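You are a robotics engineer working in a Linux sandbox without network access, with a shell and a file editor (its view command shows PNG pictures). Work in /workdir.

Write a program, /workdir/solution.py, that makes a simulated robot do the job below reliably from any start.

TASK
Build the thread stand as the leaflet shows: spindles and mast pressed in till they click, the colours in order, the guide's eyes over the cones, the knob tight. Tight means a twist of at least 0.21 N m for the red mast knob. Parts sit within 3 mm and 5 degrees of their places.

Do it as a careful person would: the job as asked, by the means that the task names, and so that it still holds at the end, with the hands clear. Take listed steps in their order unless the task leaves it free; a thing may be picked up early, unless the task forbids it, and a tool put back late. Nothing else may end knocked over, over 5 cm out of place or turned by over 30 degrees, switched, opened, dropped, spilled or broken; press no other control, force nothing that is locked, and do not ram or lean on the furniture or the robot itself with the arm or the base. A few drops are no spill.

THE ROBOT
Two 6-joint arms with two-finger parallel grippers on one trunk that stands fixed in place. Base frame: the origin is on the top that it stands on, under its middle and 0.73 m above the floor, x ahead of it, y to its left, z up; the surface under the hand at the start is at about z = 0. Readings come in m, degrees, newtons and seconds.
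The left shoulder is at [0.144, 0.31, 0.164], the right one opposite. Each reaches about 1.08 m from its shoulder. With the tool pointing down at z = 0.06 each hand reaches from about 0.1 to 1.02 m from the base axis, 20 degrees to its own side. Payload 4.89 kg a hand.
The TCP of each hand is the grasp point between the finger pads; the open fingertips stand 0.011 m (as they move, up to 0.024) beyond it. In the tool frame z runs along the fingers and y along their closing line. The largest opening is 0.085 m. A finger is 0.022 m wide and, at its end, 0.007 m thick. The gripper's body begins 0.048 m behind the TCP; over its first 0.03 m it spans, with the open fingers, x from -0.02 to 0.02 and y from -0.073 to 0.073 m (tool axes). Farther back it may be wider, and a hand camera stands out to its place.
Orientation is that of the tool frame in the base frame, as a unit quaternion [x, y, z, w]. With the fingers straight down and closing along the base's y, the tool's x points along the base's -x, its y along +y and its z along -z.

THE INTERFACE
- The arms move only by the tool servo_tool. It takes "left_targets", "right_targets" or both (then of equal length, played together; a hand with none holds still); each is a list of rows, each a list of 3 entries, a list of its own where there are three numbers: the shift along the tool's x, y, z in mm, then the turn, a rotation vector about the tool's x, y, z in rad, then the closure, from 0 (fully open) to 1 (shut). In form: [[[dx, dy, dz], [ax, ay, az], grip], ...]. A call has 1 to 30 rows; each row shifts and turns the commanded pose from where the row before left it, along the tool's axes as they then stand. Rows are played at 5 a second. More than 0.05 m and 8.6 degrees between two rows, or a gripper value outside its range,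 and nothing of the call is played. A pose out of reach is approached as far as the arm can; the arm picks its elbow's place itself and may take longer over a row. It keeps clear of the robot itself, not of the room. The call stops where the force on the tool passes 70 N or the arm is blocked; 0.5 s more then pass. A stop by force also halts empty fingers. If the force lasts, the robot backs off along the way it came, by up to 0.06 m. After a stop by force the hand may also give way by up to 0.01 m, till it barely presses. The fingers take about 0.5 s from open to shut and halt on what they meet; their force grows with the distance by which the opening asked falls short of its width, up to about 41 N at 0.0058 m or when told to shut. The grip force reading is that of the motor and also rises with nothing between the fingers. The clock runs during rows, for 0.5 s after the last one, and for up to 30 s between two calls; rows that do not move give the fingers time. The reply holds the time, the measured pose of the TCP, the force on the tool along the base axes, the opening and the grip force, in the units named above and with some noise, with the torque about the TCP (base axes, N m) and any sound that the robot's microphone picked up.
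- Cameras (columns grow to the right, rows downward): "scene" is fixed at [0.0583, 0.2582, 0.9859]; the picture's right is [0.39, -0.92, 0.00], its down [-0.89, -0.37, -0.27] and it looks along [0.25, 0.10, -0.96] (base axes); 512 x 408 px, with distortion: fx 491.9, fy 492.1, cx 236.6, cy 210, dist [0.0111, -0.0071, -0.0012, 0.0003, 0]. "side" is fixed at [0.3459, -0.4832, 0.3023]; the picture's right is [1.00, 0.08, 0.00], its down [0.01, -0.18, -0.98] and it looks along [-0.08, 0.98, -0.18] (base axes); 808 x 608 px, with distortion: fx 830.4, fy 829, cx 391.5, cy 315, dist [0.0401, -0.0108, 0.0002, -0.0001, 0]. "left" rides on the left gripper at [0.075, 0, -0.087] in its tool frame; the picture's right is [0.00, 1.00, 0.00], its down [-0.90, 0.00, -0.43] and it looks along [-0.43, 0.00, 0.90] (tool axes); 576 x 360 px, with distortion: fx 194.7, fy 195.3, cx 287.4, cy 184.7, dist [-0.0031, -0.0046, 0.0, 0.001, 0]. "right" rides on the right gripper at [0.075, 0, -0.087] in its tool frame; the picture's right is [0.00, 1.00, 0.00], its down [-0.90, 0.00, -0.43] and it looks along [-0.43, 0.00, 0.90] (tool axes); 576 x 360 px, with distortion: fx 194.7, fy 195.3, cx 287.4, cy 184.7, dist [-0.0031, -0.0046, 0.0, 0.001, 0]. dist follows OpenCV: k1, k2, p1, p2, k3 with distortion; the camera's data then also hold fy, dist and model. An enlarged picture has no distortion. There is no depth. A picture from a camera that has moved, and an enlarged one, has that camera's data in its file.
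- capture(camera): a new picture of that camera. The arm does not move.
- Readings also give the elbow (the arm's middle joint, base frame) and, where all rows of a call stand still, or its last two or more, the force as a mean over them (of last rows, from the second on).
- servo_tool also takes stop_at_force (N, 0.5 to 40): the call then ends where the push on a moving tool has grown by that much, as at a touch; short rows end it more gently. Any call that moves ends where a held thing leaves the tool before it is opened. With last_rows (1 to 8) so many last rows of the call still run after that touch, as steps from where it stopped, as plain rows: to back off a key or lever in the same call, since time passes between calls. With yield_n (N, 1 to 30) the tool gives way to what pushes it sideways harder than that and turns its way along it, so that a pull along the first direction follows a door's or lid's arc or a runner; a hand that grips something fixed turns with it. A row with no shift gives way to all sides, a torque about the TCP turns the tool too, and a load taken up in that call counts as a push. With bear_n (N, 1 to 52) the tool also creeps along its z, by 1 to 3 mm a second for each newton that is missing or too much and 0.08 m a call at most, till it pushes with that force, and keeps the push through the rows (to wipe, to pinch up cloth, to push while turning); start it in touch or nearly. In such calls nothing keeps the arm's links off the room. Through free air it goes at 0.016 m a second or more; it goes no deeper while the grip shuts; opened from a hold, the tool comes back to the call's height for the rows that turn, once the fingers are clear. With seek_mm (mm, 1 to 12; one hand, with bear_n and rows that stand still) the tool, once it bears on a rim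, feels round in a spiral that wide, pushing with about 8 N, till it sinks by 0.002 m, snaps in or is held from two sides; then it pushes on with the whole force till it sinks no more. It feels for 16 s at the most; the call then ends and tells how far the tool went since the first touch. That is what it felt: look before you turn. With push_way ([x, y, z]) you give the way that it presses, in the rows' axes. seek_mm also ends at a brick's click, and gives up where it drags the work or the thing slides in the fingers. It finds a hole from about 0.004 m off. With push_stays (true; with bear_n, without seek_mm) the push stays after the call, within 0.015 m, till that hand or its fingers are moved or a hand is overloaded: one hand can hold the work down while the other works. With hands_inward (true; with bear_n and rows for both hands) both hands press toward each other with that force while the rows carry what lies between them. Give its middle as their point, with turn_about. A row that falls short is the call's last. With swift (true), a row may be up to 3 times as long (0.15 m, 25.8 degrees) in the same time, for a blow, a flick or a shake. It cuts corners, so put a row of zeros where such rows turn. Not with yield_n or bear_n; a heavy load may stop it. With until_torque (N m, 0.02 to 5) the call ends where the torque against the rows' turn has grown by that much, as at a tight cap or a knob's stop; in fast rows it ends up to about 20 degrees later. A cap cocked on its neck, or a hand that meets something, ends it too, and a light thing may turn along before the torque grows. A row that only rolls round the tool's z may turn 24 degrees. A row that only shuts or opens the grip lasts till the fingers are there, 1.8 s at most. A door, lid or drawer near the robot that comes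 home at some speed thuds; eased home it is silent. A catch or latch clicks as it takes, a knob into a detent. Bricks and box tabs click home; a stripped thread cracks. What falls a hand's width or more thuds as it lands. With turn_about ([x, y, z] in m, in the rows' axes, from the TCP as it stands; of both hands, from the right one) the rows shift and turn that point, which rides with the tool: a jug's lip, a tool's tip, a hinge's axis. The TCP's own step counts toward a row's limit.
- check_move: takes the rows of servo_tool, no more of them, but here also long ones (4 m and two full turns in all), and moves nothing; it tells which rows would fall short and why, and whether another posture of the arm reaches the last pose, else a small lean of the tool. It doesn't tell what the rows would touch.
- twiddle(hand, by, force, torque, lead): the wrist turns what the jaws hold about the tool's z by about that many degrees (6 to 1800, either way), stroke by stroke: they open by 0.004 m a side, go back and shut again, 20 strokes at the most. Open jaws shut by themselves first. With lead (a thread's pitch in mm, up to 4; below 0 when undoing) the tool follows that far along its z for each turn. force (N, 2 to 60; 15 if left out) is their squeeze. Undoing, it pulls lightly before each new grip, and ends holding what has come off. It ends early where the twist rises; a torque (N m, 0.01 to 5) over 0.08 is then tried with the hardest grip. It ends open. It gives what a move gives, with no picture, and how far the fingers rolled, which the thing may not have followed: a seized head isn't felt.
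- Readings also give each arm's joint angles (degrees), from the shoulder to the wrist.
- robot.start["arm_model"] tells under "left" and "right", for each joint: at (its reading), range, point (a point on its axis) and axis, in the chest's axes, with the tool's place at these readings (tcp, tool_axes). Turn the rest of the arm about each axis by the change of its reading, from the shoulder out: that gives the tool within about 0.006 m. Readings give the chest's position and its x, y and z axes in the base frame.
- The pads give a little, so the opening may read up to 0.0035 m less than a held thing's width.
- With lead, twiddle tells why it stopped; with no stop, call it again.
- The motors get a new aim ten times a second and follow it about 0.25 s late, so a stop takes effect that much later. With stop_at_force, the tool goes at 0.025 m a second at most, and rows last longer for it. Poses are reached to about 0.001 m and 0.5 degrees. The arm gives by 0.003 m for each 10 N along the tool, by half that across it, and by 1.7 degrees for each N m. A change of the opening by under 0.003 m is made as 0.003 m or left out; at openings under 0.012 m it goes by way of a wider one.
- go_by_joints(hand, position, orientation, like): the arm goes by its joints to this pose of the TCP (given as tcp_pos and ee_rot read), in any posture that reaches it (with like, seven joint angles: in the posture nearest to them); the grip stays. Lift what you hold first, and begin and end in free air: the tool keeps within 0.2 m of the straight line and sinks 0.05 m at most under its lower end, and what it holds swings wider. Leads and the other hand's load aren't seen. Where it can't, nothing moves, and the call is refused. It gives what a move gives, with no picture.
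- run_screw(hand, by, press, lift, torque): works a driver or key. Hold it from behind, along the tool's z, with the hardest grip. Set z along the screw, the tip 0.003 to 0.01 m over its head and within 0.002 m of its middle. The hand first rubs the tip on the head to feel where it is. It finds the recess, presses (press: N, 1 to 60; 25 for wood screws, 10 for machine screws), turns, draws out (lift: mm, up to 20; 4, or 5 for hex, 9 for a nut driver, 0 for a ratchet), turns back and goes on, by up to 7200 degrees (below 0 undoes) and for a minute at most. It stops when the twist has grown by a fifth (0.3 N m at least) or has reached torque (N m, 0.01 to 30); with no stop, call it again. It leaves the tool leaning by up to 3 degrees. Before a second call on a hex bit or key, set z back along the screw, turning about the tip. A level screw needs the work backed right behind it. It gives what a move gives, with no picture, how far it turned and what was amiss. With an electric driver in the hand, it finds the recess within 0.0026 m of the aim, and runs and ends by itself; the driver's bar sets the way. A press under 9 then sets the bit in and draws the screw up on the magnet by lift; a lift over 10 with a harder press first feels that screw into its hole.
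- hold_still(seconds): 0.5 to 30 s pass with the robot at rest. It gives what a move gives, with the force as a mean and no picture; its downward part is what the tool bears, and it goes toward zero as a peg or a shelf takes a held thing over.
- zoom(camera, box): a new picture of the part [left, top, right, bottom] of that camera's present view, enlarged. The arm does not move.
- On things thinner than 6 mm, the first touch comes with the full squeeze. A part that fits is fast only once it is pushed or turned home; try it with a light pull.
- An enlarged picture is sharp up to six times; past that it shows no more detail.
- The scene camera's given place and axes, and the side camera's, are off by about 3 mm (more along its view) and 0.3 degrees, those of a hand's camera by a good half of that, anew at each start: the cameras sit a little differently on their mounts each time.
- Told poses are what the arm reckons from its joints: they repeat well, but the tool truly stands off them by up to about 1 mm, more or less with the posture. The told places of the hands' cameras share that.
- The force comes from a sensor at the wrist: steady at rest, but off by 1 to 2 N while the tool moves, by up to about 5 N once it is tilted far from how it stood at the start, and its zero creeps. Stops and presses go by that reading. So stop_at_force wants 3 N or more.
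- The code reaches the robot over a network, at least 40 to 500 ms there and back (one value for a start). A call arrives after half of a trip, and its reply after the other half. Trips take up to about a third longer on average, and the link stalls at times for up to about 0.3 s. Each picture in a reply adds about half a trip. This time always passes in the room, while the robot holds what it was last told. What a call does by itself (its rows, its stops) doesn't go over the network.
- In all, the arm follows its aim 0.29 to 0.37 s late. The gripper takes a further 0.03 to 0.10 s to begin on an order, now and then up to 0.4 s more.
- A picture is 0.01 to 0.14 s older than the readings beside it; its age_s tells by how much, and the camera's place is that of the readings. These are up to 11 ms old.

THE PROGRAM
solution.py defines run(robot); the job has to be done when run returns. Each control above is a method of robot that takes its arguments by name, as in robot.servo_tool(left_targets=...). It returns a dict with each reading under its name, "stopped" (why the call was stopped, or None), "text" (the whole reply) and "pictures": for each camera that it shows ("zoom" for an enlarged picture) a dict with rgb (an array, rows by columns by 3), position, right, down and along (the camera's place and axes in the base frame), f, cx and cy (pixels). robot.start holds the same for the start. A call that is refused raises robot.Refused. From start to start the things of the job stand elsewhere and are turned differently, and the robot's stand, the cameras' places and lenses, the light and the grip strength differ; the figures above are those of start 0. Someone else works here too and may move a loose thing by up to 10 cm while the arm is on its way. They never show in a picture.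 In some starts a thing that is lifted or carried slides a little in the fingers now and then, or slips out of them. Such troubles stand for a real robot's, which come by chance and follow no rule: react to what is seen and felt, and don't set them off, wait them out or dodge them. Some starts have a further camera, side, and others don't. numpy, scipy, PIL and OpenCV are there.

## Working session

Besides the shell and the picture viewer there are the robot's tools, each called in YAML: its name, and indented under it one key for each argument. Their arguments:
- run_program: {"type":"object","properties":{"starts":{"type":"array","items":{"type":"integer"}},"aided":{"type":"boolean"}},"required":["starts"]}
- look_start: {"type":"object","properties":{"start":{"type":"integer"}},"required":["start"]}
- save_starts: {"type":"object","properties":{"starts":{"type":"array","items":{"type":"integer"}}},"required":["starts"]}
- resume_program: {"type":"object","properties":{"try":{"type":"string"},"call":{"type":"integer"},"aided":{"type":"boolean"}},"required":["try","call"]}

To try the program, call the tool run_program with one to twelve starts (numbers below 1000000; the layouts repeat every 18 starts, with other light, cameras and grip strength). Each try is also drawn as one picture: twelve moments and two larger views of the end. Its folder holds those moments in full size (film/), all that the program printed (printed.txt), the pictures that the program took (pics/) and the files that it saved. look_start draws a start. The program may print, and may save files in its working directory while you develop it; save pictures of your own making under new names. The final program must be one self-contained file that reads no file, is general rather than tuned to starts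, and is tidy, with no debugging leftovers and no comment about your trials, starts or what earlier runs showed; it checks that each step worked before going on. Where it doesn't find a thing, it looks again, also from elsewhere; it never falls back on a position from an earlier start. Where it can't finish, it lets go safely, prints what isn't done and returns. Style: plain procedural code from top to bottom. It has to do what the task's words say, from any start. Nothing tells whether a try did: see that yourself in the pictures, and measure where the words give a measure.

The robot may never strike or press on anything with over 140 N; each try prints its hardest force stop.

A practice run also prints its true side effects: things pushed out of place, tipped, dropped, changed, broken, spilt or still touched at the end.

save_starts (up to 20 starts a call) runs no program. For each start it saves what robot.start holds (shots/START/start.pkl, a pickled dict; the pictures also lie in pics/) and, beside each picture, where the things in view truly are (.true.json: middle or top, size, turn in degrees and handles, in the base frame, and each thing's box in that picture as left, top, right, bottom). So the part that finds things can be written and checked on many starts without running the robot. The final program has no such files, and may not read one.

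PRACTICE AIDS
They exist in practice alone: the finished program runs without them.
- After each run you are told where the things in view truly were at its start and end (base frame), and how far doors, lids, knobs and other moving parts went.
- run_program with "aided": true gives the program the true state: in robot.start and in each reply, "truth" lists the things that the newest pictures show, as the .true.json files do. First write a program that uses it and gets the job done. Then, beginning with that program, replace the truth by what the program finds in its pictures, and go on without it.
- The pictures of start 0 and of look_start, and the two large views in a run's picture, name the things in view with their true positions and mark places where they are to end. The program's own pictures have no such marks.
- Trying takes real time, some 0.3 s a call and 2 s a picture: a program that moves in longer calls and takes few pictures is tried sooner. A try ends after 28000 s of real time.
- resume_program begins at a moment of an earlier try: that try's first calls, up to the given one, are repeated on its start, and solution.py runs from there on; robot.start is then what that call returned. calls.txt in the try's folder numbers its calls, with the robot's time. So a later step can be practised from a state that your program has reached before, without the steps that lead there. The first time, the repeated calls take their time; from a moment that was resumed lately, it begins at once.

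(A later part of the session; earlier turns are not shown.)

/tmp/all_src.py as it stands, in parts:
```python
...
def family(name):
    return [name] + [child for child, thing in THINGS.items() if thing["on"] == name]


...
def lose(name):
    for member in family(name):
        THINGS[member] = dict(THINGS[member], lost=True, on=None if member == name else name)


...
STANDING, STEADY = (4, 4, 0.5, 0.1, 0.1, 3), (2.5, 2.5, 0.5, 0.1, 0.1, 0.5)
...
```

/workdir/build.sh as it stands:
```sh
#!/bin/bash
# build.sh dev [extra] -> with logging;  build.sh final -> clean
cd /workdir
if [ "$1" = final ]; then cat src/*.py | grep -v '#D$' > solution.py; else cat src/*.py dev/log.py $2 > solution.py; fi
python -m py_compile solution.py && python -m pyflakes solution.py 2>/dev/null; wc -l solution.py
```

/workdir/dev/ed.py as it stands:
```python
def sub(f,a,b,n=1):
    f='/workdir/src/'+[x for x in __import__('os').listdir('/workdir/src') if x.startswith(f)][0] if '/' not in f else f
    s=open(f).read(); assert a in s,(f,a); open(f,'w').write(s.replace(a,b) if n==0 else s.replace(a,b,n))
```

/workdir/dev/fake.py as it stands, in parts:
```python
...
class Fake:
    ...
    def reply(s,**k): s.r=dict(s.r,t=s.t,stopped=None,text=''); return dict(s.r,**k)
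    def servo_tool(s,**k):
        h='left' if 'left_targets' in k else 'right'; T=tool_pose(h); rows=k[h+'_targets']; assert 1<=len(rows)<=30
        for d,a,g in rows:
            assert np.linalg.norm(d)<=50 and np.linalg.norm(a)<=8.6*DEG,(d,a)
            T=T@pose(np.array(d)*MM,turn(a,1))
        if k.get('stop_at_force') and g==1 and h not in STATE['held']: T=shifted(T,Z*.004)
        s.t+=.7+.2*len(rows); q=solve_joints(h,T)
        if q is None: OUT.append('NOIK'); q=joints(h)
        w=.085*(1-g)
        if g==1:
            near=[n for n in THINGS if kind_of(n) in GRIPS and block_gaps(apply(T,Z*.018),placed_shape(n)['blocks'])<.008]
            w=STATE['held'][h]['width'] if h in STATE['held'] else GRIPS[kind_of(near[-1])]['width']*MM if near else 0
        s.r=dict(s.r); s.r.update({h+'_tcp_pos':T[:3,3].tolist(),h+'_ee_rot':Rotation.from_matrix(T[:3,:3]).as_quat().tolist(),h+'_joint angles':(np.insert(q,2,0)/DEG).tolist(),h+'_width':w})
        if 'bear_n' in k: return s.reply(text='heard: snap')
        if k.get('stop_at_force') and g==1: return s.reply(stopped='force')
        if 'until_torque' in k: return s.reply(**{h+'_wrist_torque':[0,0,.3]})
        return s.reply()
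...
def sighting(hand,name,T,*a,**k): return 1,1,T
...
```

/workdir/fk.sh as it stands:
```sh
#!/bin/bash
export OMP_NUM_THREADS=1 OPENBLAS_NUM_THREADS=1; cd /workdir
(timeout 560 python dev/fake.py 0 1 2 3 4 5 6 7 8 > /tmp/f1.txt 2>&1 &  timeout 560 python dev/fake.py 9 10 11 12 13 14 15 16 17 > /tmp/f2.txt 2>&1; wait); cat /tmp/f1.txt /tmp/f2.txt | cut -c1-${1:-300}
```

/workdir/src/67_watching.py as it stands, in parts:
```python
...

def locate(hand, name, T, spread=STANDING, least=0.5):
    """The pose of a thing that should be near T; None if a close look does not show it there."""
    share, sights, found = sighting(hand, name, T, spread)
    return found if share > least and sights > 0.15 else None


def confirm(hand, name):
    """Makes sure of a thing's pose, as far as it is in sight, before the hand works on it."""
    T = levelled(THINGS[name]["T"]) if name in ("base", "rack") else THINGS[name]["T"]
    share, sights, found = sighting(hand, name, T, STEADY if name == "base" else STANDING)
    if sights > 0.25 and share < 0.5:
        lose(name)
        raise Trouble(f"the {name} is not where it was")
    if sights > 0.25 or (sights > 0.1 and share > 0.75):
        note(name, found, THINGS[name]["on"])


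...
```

View /workdir/v/a.png

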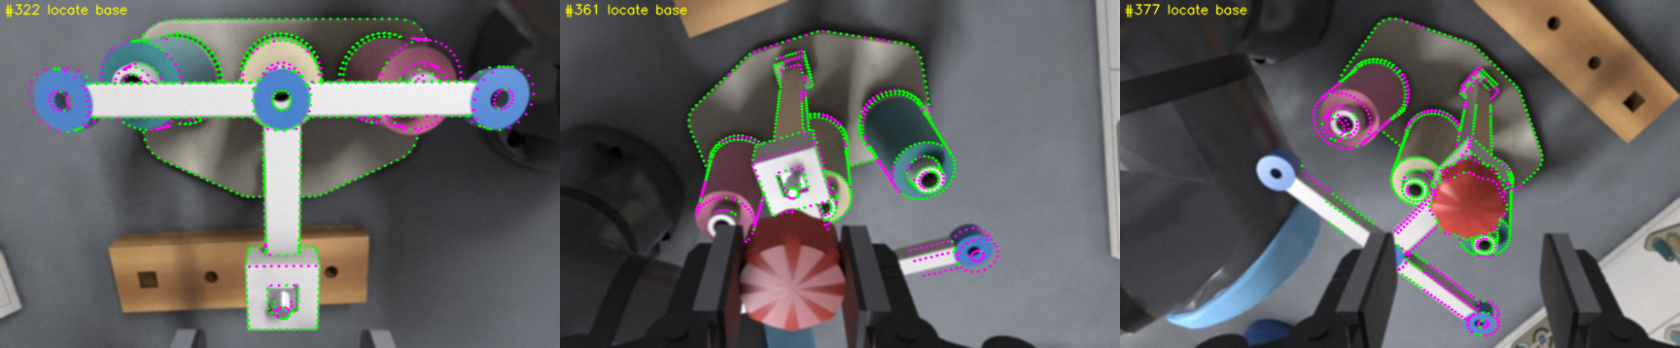

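```bash
cd /workdir && python - <<'E'
exec(open('dev/ed.py').read())
sub('67','''    if sights > 0.25 and share < 0.5:
        lose(name)''','''    if sights > 0.25 and share < 0.5 * clarity(name):
        lose(name)''')
sub('67','''def locate(hand, name, T, spread=STANDING, least=0.5):
    """The pose of a thing that should be near T; None if a close look does not show it there."""
    share, sights, found = sighting(hand, name, T, spread)
    return found if share > least and sights > 0.15 else None
''','''def clarity(name):
    """How well a thing can agree with a picture: parts that sit on it have some play, and shade one another."""
    return 0.8 if name == "base" and len(family(name)) > 6 else 1.0


def locate(hand, name, T, spread=STANDING, least=0.5):
    """The pose of a thing that should be near T; None if a close look does not show it there."""
    share, sights, found = sighting(hand, name, T, spread)
    return found if share > least * clarity(name) and sights > 0.15 else None
''')
sub('./dev/fake.py',"""s.reply(**{h+'_wrist_torque':[0,0,.3]})""","""s.reply(stopped='torque grew',**{h+'_wrist_torque':[0,0,.3]})""")
sub('./dev/fake.py',"""        for d,a,g in rows:""","""        for d,a,g in rows[:3 if 'until_torque' in k else 30]:""")
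E
./fk.sh 200; ./build.sh dev
```

```text
0 L0 L0|sp L15|sp L15|sp L30|ho R0|ho R0|ho R0|te R0|cr R0|pi R0|ma R30|gu R0|kn R0 sim 549 cpu 26
1 |sp L15 L15|sp L15|sp L15|ho L30|ho L30|ho L30|te R0 R0|cr R0|pi R0|ma R15|gu R0|kn R15 R0 sim 544 cpu 26
2 |sp R15 R15|sp R0|sp R15|ho R0|ho R0|ho R15|te R0|cr R0|pi R0|ma R15|gu R0|kn R30 R0 sim 510 cpu 24
3 |sp L15 L15|sp L0|sp L0|ho L0|ho L0|ho L15|pi L0|te L15|cr L0|ma L0|gu L0|kn L15 R0 R0 sim 534 cpu 23
4 |sp L15 L15|sp L0|sp L0|ho L0|ho L0|ho L15|te L15|cr L0|pi L0|ma L15|gu L15|kn R30x R30 R30 R0 sim 527 cpu 29
5 |sp L15 L15|sp L0|sp L15|ho L0|ho L15|ho L30|pi L0|cr L0|te R0 R0|ma R15|gu R0|kn R30 R0 sim 556 cpu 26
6 |sp L15 L15|sp L0|sp R0 R0|ho R0|ho R0|ho R0|pi R0|cr R0|te R0|ma R30|gu R0|kn R30 R0 sim 542 cpu 25
7 |sp L15 L15|sp L0|sp L15|ho L30|ho L0|ho L30|te R0 R0|cr R0|pi R0|ma R30|gu R0|kn R15 R0 sim 553 cpu 29
8 |sp L15 L15|sp L0|sp L15|ho L0|ho L30|ho R15 R15|te R0|cr R0|pi R15|ma L0|gu L0|kn L30 R0 sim 563 cpu 22
9 |sp L15 L15|sp L15|sp L15|ho L30|ho L30|ho L30|te L15|cr L15|pi L0|ma R30 R30|gu R30|kn R15 R0 sim 550 cpu 28
10 R15 R15|sp R15|sp R15|sp R15|ho R0|ho R0|ho R0|te R0|cr R0|pi R0|ma R30|gu R0|kn R0 sim 523 cpu 23
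11 |sp L15 L15|sp L0|sp L15|ho L0|ho L15|ho L30|te L0|cr L0|pi L0|ma L15|gu L15|kn L30 R0 R0 sim 528 cpu 24
12 |sp R15 R15|sp R15|sp R15|ho R0|ho R0|ho R0|te R0|cr R0|pi R0|ma R15|gu R0|kn L0 L0 sim 503 cpu 24
13 |sp L0 L0|sp L15|sp R30 R30|ho R0|ho R0|ho R0|te R0|cr R0|pi R0|ma R30|gu R0|kn R15 R0 sim 543 cpu 29
14 |sp L15 L15|sp L15|sp L30|ho L30|ho L15|ho L30|te L0|cr L15|pi L30|ma L15|gu L0|kn L15 L0 sim 508 cpu 56
15 |sp L15 L15|sp R0 R0|sp R0|ho R0|ho R0|ho R0|pi R0|cr R0|te R0|ma R15|gu R0|kn R30 R0 sim 567 cpu 29
16 |sp R15 R15|sp R0|sp R0|ho R0|ho R0|ho R30|te R15|cr R0|pi R0|ma R15|gu R0|kn R15x R15x R30 R0 sim 538 cpu 24
17 |sp L15 L15|sp L0|sp L15|ho L0|ho L30|ho L30|te L0|cr L0|pi L0|ma L15|gu L15|kn R30 R30 R0 sim 540 cpu 25
2215 solution.py
```

run_program:
  starts: [67,69,70,71,54,55,56,57,58,59,60,61]
  aided: true

```text
start 67: the program ran to its end; ended at 787 s after 394 calls; force stops 0; side effects: none; picture: runs/028_start67/film.png
truly, at the start (base frame, m): thread stand base middle [0.21, 0.263, 0.021], turned -11.0 degrees; black cone holder middle [0.347, -0.017, 0.018], turned -8.0 degrees; pink thread cone middle [0.512, -0.03, 0.054], turned -98.0 degrees; black cone holder middle [0.293, 0.08, 0.018], turned -58.0 degrees; cream thread cone middle [0.161, 0.019, 0.054], turned 34.0 degrees; black cone holder middle [0.395, 0.095, 0.018], turned -98.0 degrees; teal thread cone middle [0.106, 0.124, 0.054], turned 10.0 degrees; white thread guide middle [0.432, 0.278, 0.009], turned -75.0 degrees; steel spindle middle [0.201, 0.498, 0.055], turned -105.0 degrees; steel spindle middle [0.249, 0.485, 0.055], turned -105.0 degrees; steel spindle middle [0.297, 0.472, 0.055], turned -105.0 degrees; square mast middle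 [0.348, 0.459, 0.124], turned -105.0 degrees; red mast knob middle [0.47, 0.459, 0.01], turned 92.0 degrees; thread stand leaflet middle [0.622, 0.264, 0.133], turned -91.0 degrees; spindle block middle [0.273, 0.478, 0.017], turned -105.0 degrees; red drum middle [0.425, -0.15, 0.026], turned -90.0 degrees
truly, at the end (base frame, m): thread stand base middle [0.211, 0.264, 0.021], turned -11.0 degrees; black cone holder middle [0.273, 0.227, 0.052], turned 11.0 degrees; pink thread cone middle [0.139, 0.253, 0.092], turned -48.0 degrees; black cone holder middle [0.139, 0.253, 0.052], turned -39.0 degrees; cream thread cone middle [0.206, 0.239, 0.092], turned 36.0 degrees; black cone holder middle [0.206, 0.239, 0.052], turned -79.0 degrees; teal thread cone middle [0.273, 0.227, 0.092], turned -7.0 degrees; white thread guide middle [0.212, 0.273, 0.225], turned -11.0 degrees; steel spindle middle [0.206, 0.239, 0.061], turned -144.0 degrees; steel spindle middle [0.273, 0.227, 0.061], turned -161.0 degrees; square mast middle [0.218, 0.302, 0.13], turned -101.0 degrees; red mast knob middle [0.218, 0.302, 0.244], turned -28.0 degrees; spindle block middle [0.273, 0.478, 0.017], turned -105.0 degrees
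The thread stand is built.

start 69: the program ran to its end; ended at 888 s after 442 calls; force stops 0; side effects: none; picture: runs/028_start69/film.png
truly, at the start (base frame, m): thread stand base middle [0.137, 0.199, 0.021], turned 148.0 degrees; black cone holder middle [0.209, -0.009, 0.018], turned 61.0 degrees; pink thread cone middle [0.426, -0.021, 0.054], turned -147.0 degrees; black cone holder middle [0.306, 0.172, 0.018], turned 88.0 degrees; cream thread cone middle [0.113, -0.006, 0.054], turned -56.0 degrees; black cone holder middle [0.322, 0.047, 0.018], turned 39.0 degrees; teal thread cone middle [0.255, -0.105, 0.054], turned -106.0 degrees; white thread guide middle [0.402, 0.245, 0.009], turned -95.0 degrees; steel spindle middle [0.265, 0.383, 0.055], turned -88.0 degrees; steel spindle middle [0.315, 0.385, 0.055], turned -88.0 degrees; steel spindle middle [0.365, 0.387, 0.055], turned -88.0 degrees; square mast middle [0.417, 0.389, 0.124], turned -88.0 degrees; red mast knob middle [0.182, 0.413, 0.01], turned -100.0 degrees; spindle block middle [0.34, 0.386, 0.017], turned -88.0 degrees; thread stand leaflet middle [0.579, 0.2, 0.133], turned -90.0 degrees; red drum middle [0.375, -0.2, 0.026], turned -90.0 degrees
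truly, at the end (base frame, m): thread stand base middle [0.137, 0.198, 0.021], turned 148.0 degrees; black cone holder middle [0.15, 0.219, 0.052], turned 74.0 degrees; pink thread cone middle [0.207, 0.184, 0.092], turned -119.0 degrees; black cone holder middle [0.092, 0.255, 0.052], turned 146.0 degrees; cream thread cone middle [0.15, 0.219, 0.092], turned -58.0 degrees; black cone holder middle [0.207, 0.183, 0.052], turned 51.0 degrees; teal thread cone middle [0.093, 0.255, 0.092], turned -76.0 degrees; white thread guide middle [0.134, 0.189, 0.225], turned 144.0 degrees; steel spindle middle [0.092, 0.255, 0.061], turned -61.0 degrees; steel spindle middle [0.15, 0.219, 0.061], turned -94.0 degrees; steel spindle middle [0.208, 0.183, 0.061], turned 118.0 degrees; square mast middle [0.116, 0.164, 0.13], turned -32.0 degrees; red mast knob middle [0.116, 0.164, 0.244], turned -125.0 degrees; spindle block middle [0.339, 0.386, 0.017], turned -88.0 degrees
the guide is not between the fingers
The thread stand is built.

start 70: the program ran to its end; ended at 880 s after 394 calls; force stops 0; side effects: none; picture: runs/028_start70/film.png
truly, at the start (base frame, m): thread stand base middle [0.235, 0.209, 0.021], turned -89.0 degrees; black cone holder middle [0.097, 0.065, 0.018], turned -55.0 degrees; pink thread cone middle [0.398, -0.034, 0.054], turned -163.0 degrees; black cone holder middle [0.269, 0.002, 0.018], turned -114.0 degrees; cream thread cone middle [0.112, -0.095, 0.054], turned -61.0 degrees; black cone holder middle [0.399, 0.07, 0.018], turned 104.0 degrees; teal thread cone middle [0.047, 0.172, 0.054], turned 36.0 degrees; white thread guide middle [0.377, 0.212, 0.009], turned -92.0 degrees; steel spindle middle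 [0.218, 0.375, 0.055], turned -93.0 degrees; steel spindle middle [0.268, 0.372, 0.055], turned -93.0 degrees; steel spindle middle [0.318, 0.369, 0.055], turned -93.0 degrees; square mast middle [0.371, 0.367, 0.124], turned -93.0 degrees; red mast knob middle [0.034, 0.257, 0.01], turned -140.0 degrees; spindle block middle [0.293, 0.371, 0.017], turned -93.0 degrees; thread stand leaflet middle [0.579, 0.2, 0.133], turned -90.0 degrees; red drum middle [0.375, -0.2, 0.026], turned -90.0 degrees
truly, at the end (base frame, m): thread stand base middle [0.235, 0.209, 0.021], turned -90.0 degrees; black cone holder middle [0.21, 0.277, 0.052], turned -58.0 degrees; pink thread cone middle [0.211, 0.277, 0.092], turned -125.0 degrees; black cone holder middle [0.211, 0.209, 0.052], turned -84.0 degrees; cream thread cone middle [0.211, 0.209, 0.092], turned -16.0 degrees; black cone holder middle [0.211, 0.141, 0.052], turned 119.0 degrees; teal thread cone middle [0.211, 0.142, 0.092], turned 23.0 degrees; white thread guide middle [0.245, 0.209, 0.225], turned -90.0 degrees; steel spindle middle [0.21, 0.277, 0.061], turned -90.0 degrees; steel spindle middle [0.211, 0.209, 0.061], turned -89.0 degrees; steel spindle middle [0.211, 0.141, 0.061], turned -89.0 degrees; square mast middle [0.275, 0.209, 0.13], turned -90.0 degrees; red mast knob middle [0.275, 0.209, 0.244], turned -158.0 degrees; spindle block middle [0.293, 0.371, 0.017], turned -93.0 degrees; thread stand leaflet middle [0.579, 0.2, 0.133], turned -90.0 degrees
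the holder 2 is not where it was
The thread stand is built.

start 71: the program ran to its end; ended at 754 s after 406 calls; force stops 0; side effects: none; picture: runs/028_start71/film.png
truly, at the start (base frame, m): thread stand base middle [0.31, 0.219, 0.021], turned -90.0 degrees; black cone holder middle [0.065, 0.195, 0.018], turned -176.0 degrees; pink thread cone middle [0.526, -0.038, 0.054], turned -154.0 degrees; black cone holder middle [0.181, 0.167, 0.018], turned -13.0 degrees; cream thread cone middle [0.261, 0.03, 0.054], turned -79.0 degrees; black cone holder middle [0.457, 0.069, 0.018], turned 153.0 degrees; teal thread cone middle [0.369, -0.02, 0.054], turned 14.0 degrees; white thread guide middle [0.456, 0.24, 0.009], turned -77.0 degrees; steel spindle middle [0.237, 0.484, 0.055], turned -99.0 degrees; steel spindle middle [0.286, 0.477, 0.055], turned -99.0 degrees; steel spindle middle [0.336, 0.469, 0.055], turned -99.0 degrees; square mast middle [0.388, 0.461, 0.124], turned -99.0 degrees; red mast knob middle [0.155, 0.315, 0.01], turned 169.0 degrees; red drum middle [0.425, -0.15, 0.026], turned -90.0 degrees; spindle block middle [0.311, 0.473, 0.017], turned -99.0 degrees; blue tape roll middle [0.29, -0.15, 0.024], turned -90.0 degrees
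truly, at the end (base frame, m): thread stand base middle [0.31, 0.219, 0.021], turned -90.0 degrees; black cone holder middle [0.286, 0.287, 0.052], turned -115.0 degrees; pink thread cone middle [0.286, 0.287, 0.092], turned -129.0 degrees; black cone holder middle [0.285, 0.218, 0.052], turned 16.0 degrees; cream thread cone middle [0.285, 0.218, 0.092], turned -64.0 degrees; black cone holder middle [0.285, 0.15, 0.052], turned 152.0 degrees; teal thread cone middle [0.285, 0.15, 0.092], turned 16.0 degrees; white thread guide middle [0.319, 0.219, 0.225], turned -91.0 degrees; steel spindle middle [0.286, 0.287, 0.061], turned -166.0 degrees; steel spindle middle [0.285, 0.219, 0.061], turned -165.0 degrees; steel spindle middle [0.285, 0.151, 0.061], turned -166.0 degrees; square mast middle [0.349, 0.218, 0.13], turned -90.0 degrees; red mast knob middle [0.349, 0.218, 0.244], turned 178.0 degrees; thread stand leaflet middle [0.631, 0.311, 0.133], turned -90.0 degrees; spindle block middle [0.311, 0.473, 0.017], turned -99.0 degrees
the teal cone is not between the fingers
The thread stand is built.

start 54: the program ran to its end; ended at 694 s after 391 calls; force stops 0; side effects: none; picture: runs/028_start54/film.png
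truly, at the start (base frame, m): thread stand base middle [0.248, 0.332, 0.021], turned -16.0 degrees; black cone holder middle [0.188, 0.146, 0.018], turned 24.0 degrees; pink thread cone middle [0.484, 0.092, 0.054], turned 87.0 degrees; black cone holder middle [0.305, 0.145, 0.018], turned -95.0 degrees; cream thread cone middle [0.19, 0.036, 0.054], turned 170.0 degrees; black cone holder middle [0.432, 0.248, 0.018], turned -164.0 degrees; teal thread cone middle [0.399, 0.076, 0.054], turned 32.0 degrees; white thread guide middle [0.438, 0.407, 0.009], turned 86.0 degrees; steel spindle middle [0.181, 0.52, 0.055], turned -88.0 degrees; steel spindle middle [0.231, 0.522, 0.055], turned -88.0 degrees; steel spindle middle [0.281, 0.523, 0.055], turned -88.0 degrees; square mast middle [0.334, 0.525, 0.124], turned -88.0 degrees; red mast knob middle [0.291, 0.634, 0.01], turned -128.0 degrees; spindle block middle [0.256, 0.522, 0.017], turned -88.0 degrees; red drum middle [0.425, -0.05, 0.026], turned -90.0 degrees; blue tape roll middle [0.29, -0.05, 0.024], turned -90.0 degrees
truly, at the end (base frame, m): thread stand base middle [0.248, 0.332, 0.021], turned -15.0 degrees; black cone holder middle [0.176, 0.326, 0.052], turned -172.0 degrees; pink thread cone middle [0.177, 0.327, 0.092], turned 127.0 degrees; black cone holder middle [0.242, 0.308, 0.052], turned -80.0 degrees; cream thread cone middle [0.243, 0.308, 0.092], turned -160.0 degrees; black cone holder middle [0.308, 0.29, 0.052], turned -164.0 degrees; teal thread cone middle [0.308, 0.29, 0.092], turned 56.0 degrees; white thread guide middle [0.251, 0.341, 0.225], turned -16.0 degrees; steel spindle middle [0.176, 0.326, 0.061], turned -151.0 degrees; steel spindle middle [0.242,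 0.308, 0.061], turned -150.0 degrees; steel spindle middle [0.307, 0.29, 0.061], turned -152.0 degrees; square mast middle [0.259, 0.37, 0.13], turned -15.0 degrees; red mast knob middle [0.259, 0.37, 0.244], turned 148.0 degrees; spindle block middle [0.256, 0.522, 0.017], turned -88.0 degrees; thread stand leaflet middle [0.629, 0.35, 0.133], turned -90.0 degrees
The thread stand is built.

start 55: the program ran to its end; ended at 708 s after 401 calls; force stops 0; side effects: none; picture: runs/028_start55/film.png
truly, at the start (base frame, m): thread stand base middle [0.248, 0.2, 0.021], turned -90.0 degrees; black cone holder middle [0.112, 0.14, 0.018], turned 179.0 degrees; pink thread cone middle [0.411, -0.1, 0.054], turned -141.0 degrees; black cone holder middle [0.26, -0.054, 0.018], turned 3.0 degrees; cream thread cone middle [0.243, 0.025, 0.054], turned 112.0 degrees; black cone holder middle [0.387, 0.07, 0.018], turned -67.0 degrees; teal thread cone middle [0.134, 0.032, 0.054], turned -54.0 degrees; white thread guide middle [0.395, 0.209, 0.009], turned 112.0 degrees; steel spindle middle [0.249, 0.371, 0.055], turned -92.0 degrees; steel spindle middle [0.299, 0.369, 0.055], turned -92.0 degrees; steel spindle middle [0.349, 0.368, 0.055], turned -92.0 degrees; square mast middle [0.402, 0.366, 0.124], turned -92.0 degrees; red mast knob middle [0.343, 0.444, 0.01], turned -12.0 degrees; thread stand leaflet middle [0.579, 0.2, 0.133], turned -90.0 degrees; spindle block middle [0.324, 0.368, 0.017], turned -92.0 degrees; red drum middle [0.375, -0.2, 0.026], turned -90.0 degrees
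truly, at the end (base frame, m): thread stand base middle [0.248, 0.2, 0.021], turned -90.0 degrees; black cone holder middle [0.223, 0.268, 0.052], turned -166.0 degrees; pink thread cone middle [0.223, 0.269, 0.092], turned -96.0 degrees; black cone holder middle [0.223, 0.132, 0.052], turned 18.0 degrees; cream thread cone middle [0.223, 0.201, 0.092], turned 112.0 degrees; black cone holder middle [0.223, 0.2, 0.052], turned -19.0 degrees; teal thread cone middle [0.223, 0.133, 0.092], turned -58.0 degrees; white thread guide middle [0.257, 0.2, 0.225], turned -91.0 degrees; steel spindle middle [0.223, 0.268, 0.061], turned -120.0 degrees; steel spindle middle [0.223, 0.2, 0.061], turned -75.0 degrees; steel spindle middle [0.223, 0.132, 0.061], turned -45.0 degrees; square mast middle [0.287, 0.2, 0.13], turned -90.0 degrees; red mast knob middle [0.287, 0.2, 0.244], turned -7.0 degrees; thread stand leaflet middle [0.579, 0.2, 0.133], turned -90.0 degrees
the holder 1 is not where it was
The thread stand is built.

start 56: the program ran to its end; ended at 855 s after 440 calls; force stops 0; side effects: none; picture: runs/028_start56/film.png
truly, at the start (base frame, m): thread stand base middle [0.301, 0.244, 0.021], turned -89.0 degrees; black cone holder middle [0.307, 0.03, 0.018], turned -79.0 degrees; pink thread cone middle [0.47, -0.005, 0.054], turned 168.0 degrees; black cone holder middle [0.163, 0.301, 0.018], turned -111.0 degrees; cream thread cone middle [0.122, 0.09, 0.054], turned -78.0 degrees; black cone holder middle [0.461, 0.101, 0.018], turned -78.0 degrees; teal thread cone middle [0.301, -0.061, 0.054], turned 0.0 degrees; white thread guide middle [0.441, 0.247, 0.009], turned -82.0 degrees; steel spindle middle [0.198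, 0.425, 0.055], turned -98.0 degrees; steel spindle middle [0.248, 0.417, 0.055], turned -98.0 degrees; steel spindle middle [0.297, 0.41, 0.055], turned -98.0 degrees; square mast middle [0.349, 0.402, 0.124], turned -98.0 degrees; red mast knob middle [0.474, 0.505, 0.01], turned 108.0 degrees; spindle block middle [0.272, 0.414, 0.017], turned -98.0 degrees; red drum middle [0.425, -0.15, 0.026], turned -90.0 degrees; thread stand leaflet middle [0.618, 0.259, 0.133], turned -91.0 degrees
truly, at the end (base frame, m): thread stand base middle [0.301, 0.244, 0.021], turned -89.0 degrees; black cone holder middle [0.277, 0.244, 0.052], turned -63.0 degrees; pink thread cone middle [0.277, 0.311, 0.092], turned -162.0 degrees; black cone holder middle [0.276, 0.312, 0.052], turned -96.0 degrees; cream thread cone middle [0.278, 0.244, 0.092], turned -77.0 degrees; black cone holder middle [0.278, 0.175, 0.052], turned -64.0 degrees; teal thread cone middle [0.278, 0.175, 0.092], turned 18.0 degrees; white thread guide middle [0.311, 0.244, 0.225], turned -90.0 degrees; steel spindle middle [0.276, 0.312, 0.061], turned -104.0 degrees; steel spindle middle [0.277, 0.244, 0.061], turned -105.0 degrees; steel spindle middle [0.277, 0.176, 0.061], turned -104.0 degrees; square mast middle [0.341, 0.244, 0.13], turned -90.0 degrees; red mast knob middle [0.341, 0.244, 0.244], turned 157.0 degrees; thread stand leaflet middle [0.618, 0.259, 0.133], turned -91.0 degrees; spindle block middle [0.272, 0.413, 0.017], turned -98.0 degrees
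the knob is not between the fingers
the knob is not between the fingers
The thread stand is built.

start 57: the program ran to its end; ended at 689 s after 441 calls; force stops 0; side effects: none; picture: runs/028_start57/film.png
truly, at the start (base frame, m): thread stand base middle [0.273, 0.35, 0.021], turned 76.0 degrees; black cone holder middle [0.164, 0.177, 0.018], turned 70.0 degrees; pink thread cone middle [0.442, 0.207, 0.054], turned -60.0 degrees; black cone holder middle [0.353, 0.183, 0.018], turned -99.0 degrees; cream thread cone middle [0.261, 0.151, 0.054], turned -134.0 degrees; black cone holder middle [0.468, 0.088, 0.018], turned -178.0 degrees; teal thread cone middle [0.052, 0.152, 0.054], turned 117.0 degrees; white thread guide middle [0.451, 0.391, 0.009], turned -95.0 degrees; steel spindle middle [0.255, 0.558, 0.055], turned -94.0 degrees; steel spindle middle [0.305, 0.555, 0.055], turned -94.0 degrees; steel spindle middle [0.354, 0.551, 0.055], turned -94.0 degrees; square mast middle [0.407, 0.547, 0.124], turned -94.0 degrees; red mast knob middle [0.407, 0.625, 0.01], turned 83.0 degrees; red drum middle [0.425, -0.05, 0.026], turned -90.0 degrees; blue tape roll middle [0.29, -0.05, 0.024], turned -90.0 degrees; white spacer middle [0.455, -0.165, 0.004], turned -90.0 degrees
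truly, at the end (base frame, m): thread stand base middle [0.27, 0.354, 0.021], turned 73.0 degrees; black cone holder middle [0.294, 0.347, 0.052], turned 113.0 degrees; pink thread cone middle [0.275, 0.281, 0.092], turned -45.0 degrees; black cone holder middle [0.313, 0.412, 0.052], turned 80.0 degrees; cream thread cone middle [0.294, 0.346, 0.092], turned -106.0 degrees; black cone holder middle [0.275, 0.282, 0.052], turned -165.0 degrees; teal thread cone middle [0.314, 0.412, 0.092], turned -154.0 degrees; white thread guide middle [0.261, 0.357, 0.224], turned 74.0 degrees; steel spindle middle [0.294, 0.347, 0.061], turned -152.0 degrees; steel spindle middle [0.313, 0.412, 0.061], turned -121.0 degrees; steel spindle middle [0.274, 0.281, 0.061], turned 179.0 degrees; square mast middle [0.232, 0.365, 0.13], turned -106.0 degrees; red mast knob middle [0.234, 0.489, 0.014], turned -44.0 degrees; spindle block middle [0.33, 0.553, 0.017], turned -95.0 degrees; thread stand leaflet middle [0.619, 0.306, 0.133], turned -89.0 degrees
the fingers met something on the way to the knob
the fingers met something on the way to the knob
the knob is not between the fingers
the knob is not down on the guide
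there is no way to move the knob
there is no way to move the knob
there is no way to move the knob
Not done: knob

start 58: the program ran to its end; ended at 663 s after 371 calls; force stops 0; side effects: none; picture: runs/028_start58/film.png
truly, at the start (base frame, m): thread stand base middle [0.305, 0.254, 0.021], turned -90.0 degrees; black cone holder middle [0.174, 0.047, 0.018], turned 161.0 degrees; pink thread cone middle [0.446, 0.091, 0.054], turned -19.0 degrees; black cone holder middle [0.415, -0.014, 0.018], turned 74.0 degrees; cream thread cone middle [0.354, 0.097, 0.054], turned -21.0 degrees; black cone holder middle [0.191, 0.207, 0.018], turned -10.0 degrees; teal thread cone middle [0.087, 0.131, 0.054], turned -149.0 degrees; white thread guide middle [0.44, 0.231, 0.009], turned -90.0 degrees; steel spindle middle [0.294, 0.436, 0.055], turned -85.0 degrees; steel spindle middle [0.344, 0.441, 0.055], turned -85.0 degrees; steel spindle middle [0.394, 0.445, 0.055], turned -85.0 degrees; square mast middle [0.446, 0.45, 0.124], turned -85.0 degrees; red mast knob middle [0.203, 0.294, 0.01], turned -3.0 degrees; spindle block middle [0.369, 0.443, 0.017], turned -85.0 degrees; thread stand leaflet middle [0.61, 0.229, 0.133], turned -92.0 degrees; red drum middle [0.425, -0.15, 0.026], turned -90.0 degrees
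truly, at the end (base frame, m): thread stand base middle [0.306, 0.254, 0.021], turned -91.0 degrees; black cone holder middle [0.281, 0.255, 0.052], turned -155.0 degrees; pink thread cone middle [0.282, 0.322, 0.092], turned 11.0 degrees; black cone holder middle [0.28, 0.187, 0.052], turned 88.0 degrees; cream thread cone middle [0.282, 0.254, 0.092], turned -37.0 degrees; black cone holder middle [0.282, 0.323, 0.052], turned 50.0 degrees; teal thread cone middle [0.281, 0.186, 0.092], turned -120.0 degrees; white thread guide middle [0.315, 0.254, 0.225], turned -91.0 degrees; steel spindle middle [0.282, 0.323, 0.061], turned -106.0 degrees; steel spindle middle [0.281, 0.255, 0.061], turned -121.0 degrees; steel spindle middle [0.28, 0.187, 0.061], turned -121.0 degrees; square mast middle [0.345, 0.254, 0.13], turned -90.0 degrees; red mast knob middle [0.345, 0.254, 0.244], turned 9.0 degrees; thread stand leaflet middle [0.61, 0.229, 0.133], turned -92.0 degrees; spindle block middle [0.369, 0.443, 0.017], turned -85.0 degrees
The thread stand is built.

start 59: the program ran to its end; ended at 678 s after 385 calls; force stops 0; side effects: none; picture: runs/028_start59/film.png
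truly, at the start (base frame, m): thread stand base middle [0.267, 0.289, 0.021], turned 172.0 degrees; black cone holder middle [0.359, 0.035, 0.018], turned -85.0 degrees; pink thread cone middle [0.471, 0.024, 0.054], turned 143.0 degrees; black cone holder middle [0.095, 0.163, 0.018], turned -135.0 degrees; cream thread cone middle [0.289, 0.134, 0.054], turned 66.0 degrees; black cone holder middle [0.451, 0.12, 0.018], turned -142.0 degrees; teal thread cone middle [0.161, 0.018, 0.054], turned 138.0 degrees; white thread guide middle [0.453, 0.26, 0.009], turned -79.0 degrees; steel spindle middle [0.248, 0.49, 0.055], turned -117.0 degrees; steel spindle middle [0.293, 0.468, 0.055], turned -117.0 degrees; steel spindle middle [0.337, 0.446, 0.055], turned -117.0 degrees; square mast middle [0.385, 0.422, 0.124], turned -117.0 degrees; red mast knob middle [0.486, 0.489, 0.01], turned 174.0 degrees; spindle block middle [0.315, 0.457, 0.017], turned -117.0 degrees; red drum middle [0.425, -0.15, 0.026], turned -90.0 degrees; blue tape roll middle [0.29, -0.15, 0.024], turned -90.0 degrees
truly, at the end (base frame, m): thread stand base middle [0.267, 0.288, 0.021], turned 172.0 degrees; black cone holder middle [0.27, 0.313, 0.052], turned -48.0 degrees; pink thread cone middle [0.338, 0.303, 0.092], turned -180.0 degrees; black cone holder middle [0.203, 0.322, 0.052], turned -68.0 degrees; cream thread cone middle [0.271, 0.312, 0.092], turned 103.0 degrees; black cone holder middle [0.337, 0.303, 0.052], turned -119.0 degrees; teal thread cone middle [0.203, 0.321, 0.092], turned -171.0 degrees; white thread guide middle [0.266, 0.279, 0.225], turned 172.0 degrees; steel spindle middle [0.203, 0.322, 0.061], turned -143.0 degrees; steel spindle middle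 [0.27, 0.313, 0.061], turned -158.0 degrees; steel spindle middle [0.337, 0.303, 0.061], turned -158.0 degrees; square mast middle [0.261, 0.249, 0.13], turned 172.0 degrees; red mast knob middle [0.261, 0.249, 0.244], turned 170.0 degrees; spindle block middle [0.315, 0.457, 0.017], turned -117.0 degrees; thread stand leaflet middle [0.626, 0.245, 0.133], turned -91.0 degrees
The thread stand is built.

start 60: the program ran to its end; ended at 824 s after 397 calls; force stops 0; side effects: none; picture: runs/028_start60/film.png
truly, at the start (base frame, m): thread stand base middle [0.234, 0.253, 0.021], turned 167.0 degrees; black cone holder middle [0.22, 0.1, 0.018], turned 112.0 degrees; pink thread cone middle [0.457, -0.042, 0.054], turned -121.0 degrees; black cone holder middle [0.312, 0.044, 0.018], turned -101.0 degrees; cream thread cone middle [0.262, -0.032, 0.054], turned 91.0 degrees; black cone holder middle [0.422, 0.099, 0.018], turned 91.0 degrees; teal thread cone middle [0.131, 0.001, 0.054], turned 161.0 degrees; white thread guide middle [0.44, 0.25, 0.009], turned -88.0 degrees; steel spindle middle [0.268, 0.396, 0.055], turned -78.0 degrees; steel spindle middle [0.317, 0.407, 0.055], turned -78.0 degrees; steel spindle middle [0.366, 0.417, 0.055], turned -78.0 degrees; square mast middle [0.417, 0.429, 0.124], turned -78.0 degrees; red mast knob middle [0.402, 0.523, 0.01], turned 57.0 degrees; red drum middle [0.425, -0.15, 0.026], turned -90.0 degrees; thread stand leaflet middle [0.614, 0.225, 0.133], turned -93.0 degrees; spindle block middle [0.341, 0.412, 0.017], turned -78.0 degrees
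truly, at the end (base frame, m): thread stand base middle [0.234, 0.253, 0.021], turned 167.0 degrees; black cone holder middle [0.173, 0.293, 0.052], turned 114.0 degrees; pink thread cone middle [0.306, 0.262, 0.092], turned -89.0 degrees; black cone holder middle [0.239, 0.277, 0.052], turned -84.0 degrees; cream thread cone middle [0.24, 0.276, 0.092], turned 108.0 degrees; black cone holder middle [0.306, 0.262, 0.052], turned 108.0 degrees; teal thread cone middle [0.174, 0.292, 0.092], turned 169.0 degrees; white thread guide middle [0.232, 0.244, 0.225], turned 167.0 degrees; steel spindle middle [0.173, 0.292, 0.061], turned -73.0 degrees; steel spindle middle [0.239, 0.277, 0.061], turned -88.0 degrees; steel spindle middle [0.306, 0.262, 0.061], turned -103.0 degrees; square mast middle [0.225, 0.215, 0.13], turned 77.0 degrees; red mast knob middle [0.225, 0.215, 0.244], turned 47.0 degrees
The thread stand is built.

start 61: the program ran to its end; ended at 838 s after 402 calls; force stops 0; side effects: none; picture: runs/028_start61/film.png
truly, at the start (base frame, m): thread stand base middle [0.234, 0.232, 0.021], turned 9.0 degrees; black cone holder middle [0.253, 0.074, 0.018], turned -124.0 degrees; pink thread cone middle [0.494, -0.035, 0.054], turned -159.0 degrees; black cone holder middle [0.356, 0.02, 0.018], turned 173.0 degrees; cream thread cone middle [0.28, -0.038, 0.054], turned 89.0 degrees; black cone holder middle [0.454, 0.124, 0.018], turned -109.0 degrees; teal thread cone middle [0.068, 0.082, 0.054], turned 76.0 degrees; white thread guide middle [0.435, 0.282, 0.009], turned -96.0 degrees; steel spindle middle [0.235, 0.48, 0.055], turned -95.0 degrees; steel spindle middle [0.285, 0.475, 0.055], turned -95.0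 degrees; steel spindle middle [0.335, 0.471, 0.055], turned -95.0 degrees; square mast middle [0.387, 0.466, 0.124], turned -95.0 degrees; red mast knob middle [0.29, 0.382, 0.01], turned -148.0 degrees; spindle block middle [0.31, 0.473, 0.017], turned -95.0 degrees; thread stand leaflet middle [0.631, 0.288, 0.133], turned -90.0 degrees; red drum middle [0.425, -0.15, 0.026], turned -90.0 degrees
truly, at the end (base frame, m): thread stand base middle [0.234, 0.232, 0.021], turned 10.0 degrees; black cone holder middle [0.172, 0.197, 0.052], turned 142.0 degrees; pink thread cone middle [0.172, 0.197, 0.092], turned -120.0 degrees; black cone holder middle [0.306, 0.22, 0.052], turned -162.0 degrees; cream thread cone middle [0.239, 0.209, 0.092], turned 114.0 degrees; black cone holder middle [0.239, 0.208, 0.052], turned -114.0 degrees; teal thread cone middle [0.306, 0.22, 0.092], turned 55.0 degrees; white thread guide middle [0.232, 0.242, 0.225], turned 9.0 degrees; steel spindle middle [0.171, 0.197, 0.061], turned -126.0 degrees; steel spindle middle [0.238, 0.208, 0.061], turned -170.0 degrees; steel spindle middle [0.305, 0.22, 0.061], turned -155.0 degrees; square mast middle [0.228, 0.271, 0.13], turned -80.0 degrees; red mast knob middle [0.228, 0.271, 0.244], turned -164.0 degrees
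the knob is not where it was
The thread stand is built.
```

```bash
cd /workdir && python dev/sum.py 028 | cut -c1-420; grep -n "== step\|!!" runs/028_start57/log.txt | tail -20
```

```text
start54 t694 L0 L0|sp3 L15 *|sp2 L15 *|sp1 L30 *|ho3 L0|ho1 L15|ho2 R0 R0|te R0|cr R0|pi R0|ma R30 low3 *35|gu R0|kn R0 tq-0.26 => The thread stand is built.
start55 t708 |sp3 L15 L15 *|sp2 L15 *|sp1 L15 *|ho3 L30|ho1 L30 !!#135[the holder 1 is not where it was]|ho1 L30|ho2 L30 low70 felt68x1|te R0 R0|cr R0|pi R0|ma R15 *25|gu R0 low15 felt12x1|kn R15 R0 tq-0.35 => The thread stand is built.
start56 t855 |sp3 R15 R15 *|sp2 R0 *|sp1 R15 *|ho1 R0|ho2 R0|ho3 R15|te R0 SLID [0, 0, -5, 0, 0, 0]|cr R0|pi R0|ma R15 low3 *|gu R0|kn L30 L30 heard: thud#329 LEFT#329 !!#329[the knob is not between the fingers]|kn L15 held[1,0,2]t180/0.8 held[0,-1,1]t178/0.9 R0 held[1,1,2]t180/0.2 heard: thud#372 LEFT#372 !!#372[the knob is not between the fingers] l#379:knob.46/1.0 l#383:knob.42/1.0 l#391:knob.43/1.0 Fknob0.88[399,
start57 t689 |sp3 L15 L15 *|sp2 L0 *|sp1 L0 *|ho2 L0|ho1 L0|ho3 L15|pi L0|te L15|cr L0|ma L0 *|gu L0|kn L15 LEANT#311 LEANT#312 !!#312[the fingers met something on the way to the knob]|kn L15 LEANT#320 LEANT#321 !!#322[the fingers met something on the way to the knob]|kn L30 R0 l#347:base.43/1.0 R0 heard: thud#368 LEFT#368 !!#368[the knob is not between the fingers]|kn R0 held[0,-1,3]t179/0.7 SLID [1, -2, -4, -2, -1,
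start58 t663 |sp3 L15 L15 *|sp2 L0 *|sp1 L15 *|ho2 L0|ho1 L0|ho3 L15|te L15|cr L0|pi L0|ma L15 low2 *|gu L15|kn R30 R30 SLID [0, 2, -1, 3, 0, 0] R0 tq-0.35 => The thread stand is built.
start59 t678 |sp3 L15 L15 *|sp2 L0 *|sp1 L15 *|ho2 L0|ho1 L15|ho3 L30|pi L0|cr L0|te L15|ma L15 *25|gu L0|kn R30 R30 R0 SLID [0, 0, -1, 4, 2, 0] held[0,-1,0]t1/3.1 held[0,0,0]t3/0.8 held[0,0,0]t3/0.5 low4 felt1x1 tq-0.32 => The thread stand is built.
start60 t823 |sp3 L15 L15 *|sp2 L0 *|sp1 R0 R0 *|ho1 R0|ho3 R0|ho2 R0|pi R0|cr R0|te R0|ma R30 *25|gu R0|kn R30 R0 low4 felt1x4 tq-0.47 => The thread stand is built.
start61 t838 |sp3 L15 L15 *|sp2 L0 *|sp1 L15 *|ho2 L30|ho1 L0|ho3 L30|te R0 R0|cr R0|pi R0|ma R30 *25|gu R0 low16 felt14x1|kn R15 !!#337[the knob is not where it was]|kn R15 R0 low4 felt1x1 tq-0.35 => The thread stand is built.
start67 t787 |sp3 L0 L0 *|sp2 L15 *|sp1 R30 R30 *|ho2 R0|ho1 R0|ho3 R0|te R0|cr R0|pi R0|ma R30 *25|gu R0|kn R15 R0 low3 tq-0.34 => The thread stand is built.
start69 t888 |sp3 L15 L15 *|sp2 R0 R0 *|sp1 R0 R0 R0 R0 R0 R0 *|ho2 R0|ho3 R0|ho1 R0 R0 R0 R0|pi R0|cr R0|te R0|ma R15 *|gu R15 LEFT#340 !!#340[the guide is not between the fingers]|gu R0 low17 felt14x1|kn R30 R0 SLID [2, 0, 4, 1, -5, 0] held[-1,0,-1]t0/4.6 held[-1,0,-1]t5/0.8 low4 felt2x2 tq-0.33 => The thread stand is built.
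start70 t880 |sp3 R15 R15 *|sp2 R0 *|sp1 R0 *|ho1 R0|ho2 R0 !!#136[the holder 2 is not where it was]|ho2 R0|ho3 R30 low3|te R15|cr R0|pi R0|ma R15 *15|gu R0|kn R30 R0 tq-0.32 => The thread stand is built.
start71 t754 |sp3 L15 L15 low15 felt11x2 *|sp2 L0 *|sp1 L15 *|ho1 L0|ho3 L15|ho2 L30|te L0 heard: thud#194 LEFT#194 !!#194[the teal cone is not between the fingers]|te L0 l#203:drum.61/0.6|cr L0|pi L0|ma L15 *25|gu L15|kn R30 R30 R0 low4 felt2x1 tq-0.37 => The thread stand is built.
258:== step holder 3
299:== step pink cone
338:== step teal cone
376:== step cream cone
414:== step mast
454:== step guide
494:== step knob
508:!! trouble the fingers met something on the way to the knob
509:== step knob
528:!! trouble the fingers met something on the way to the knob
529:== step knob
586:!! trouble the knob is not between the fingers
599:== step knob
644:!! trouble the knob is not down on the guide
670:== step knob
671:!! trouble there is no way to move the knob
672:== step knob
673:!! trouble there is no way to move the knob
674:== step knob
675:!! trouble there is no way to move the knob
```

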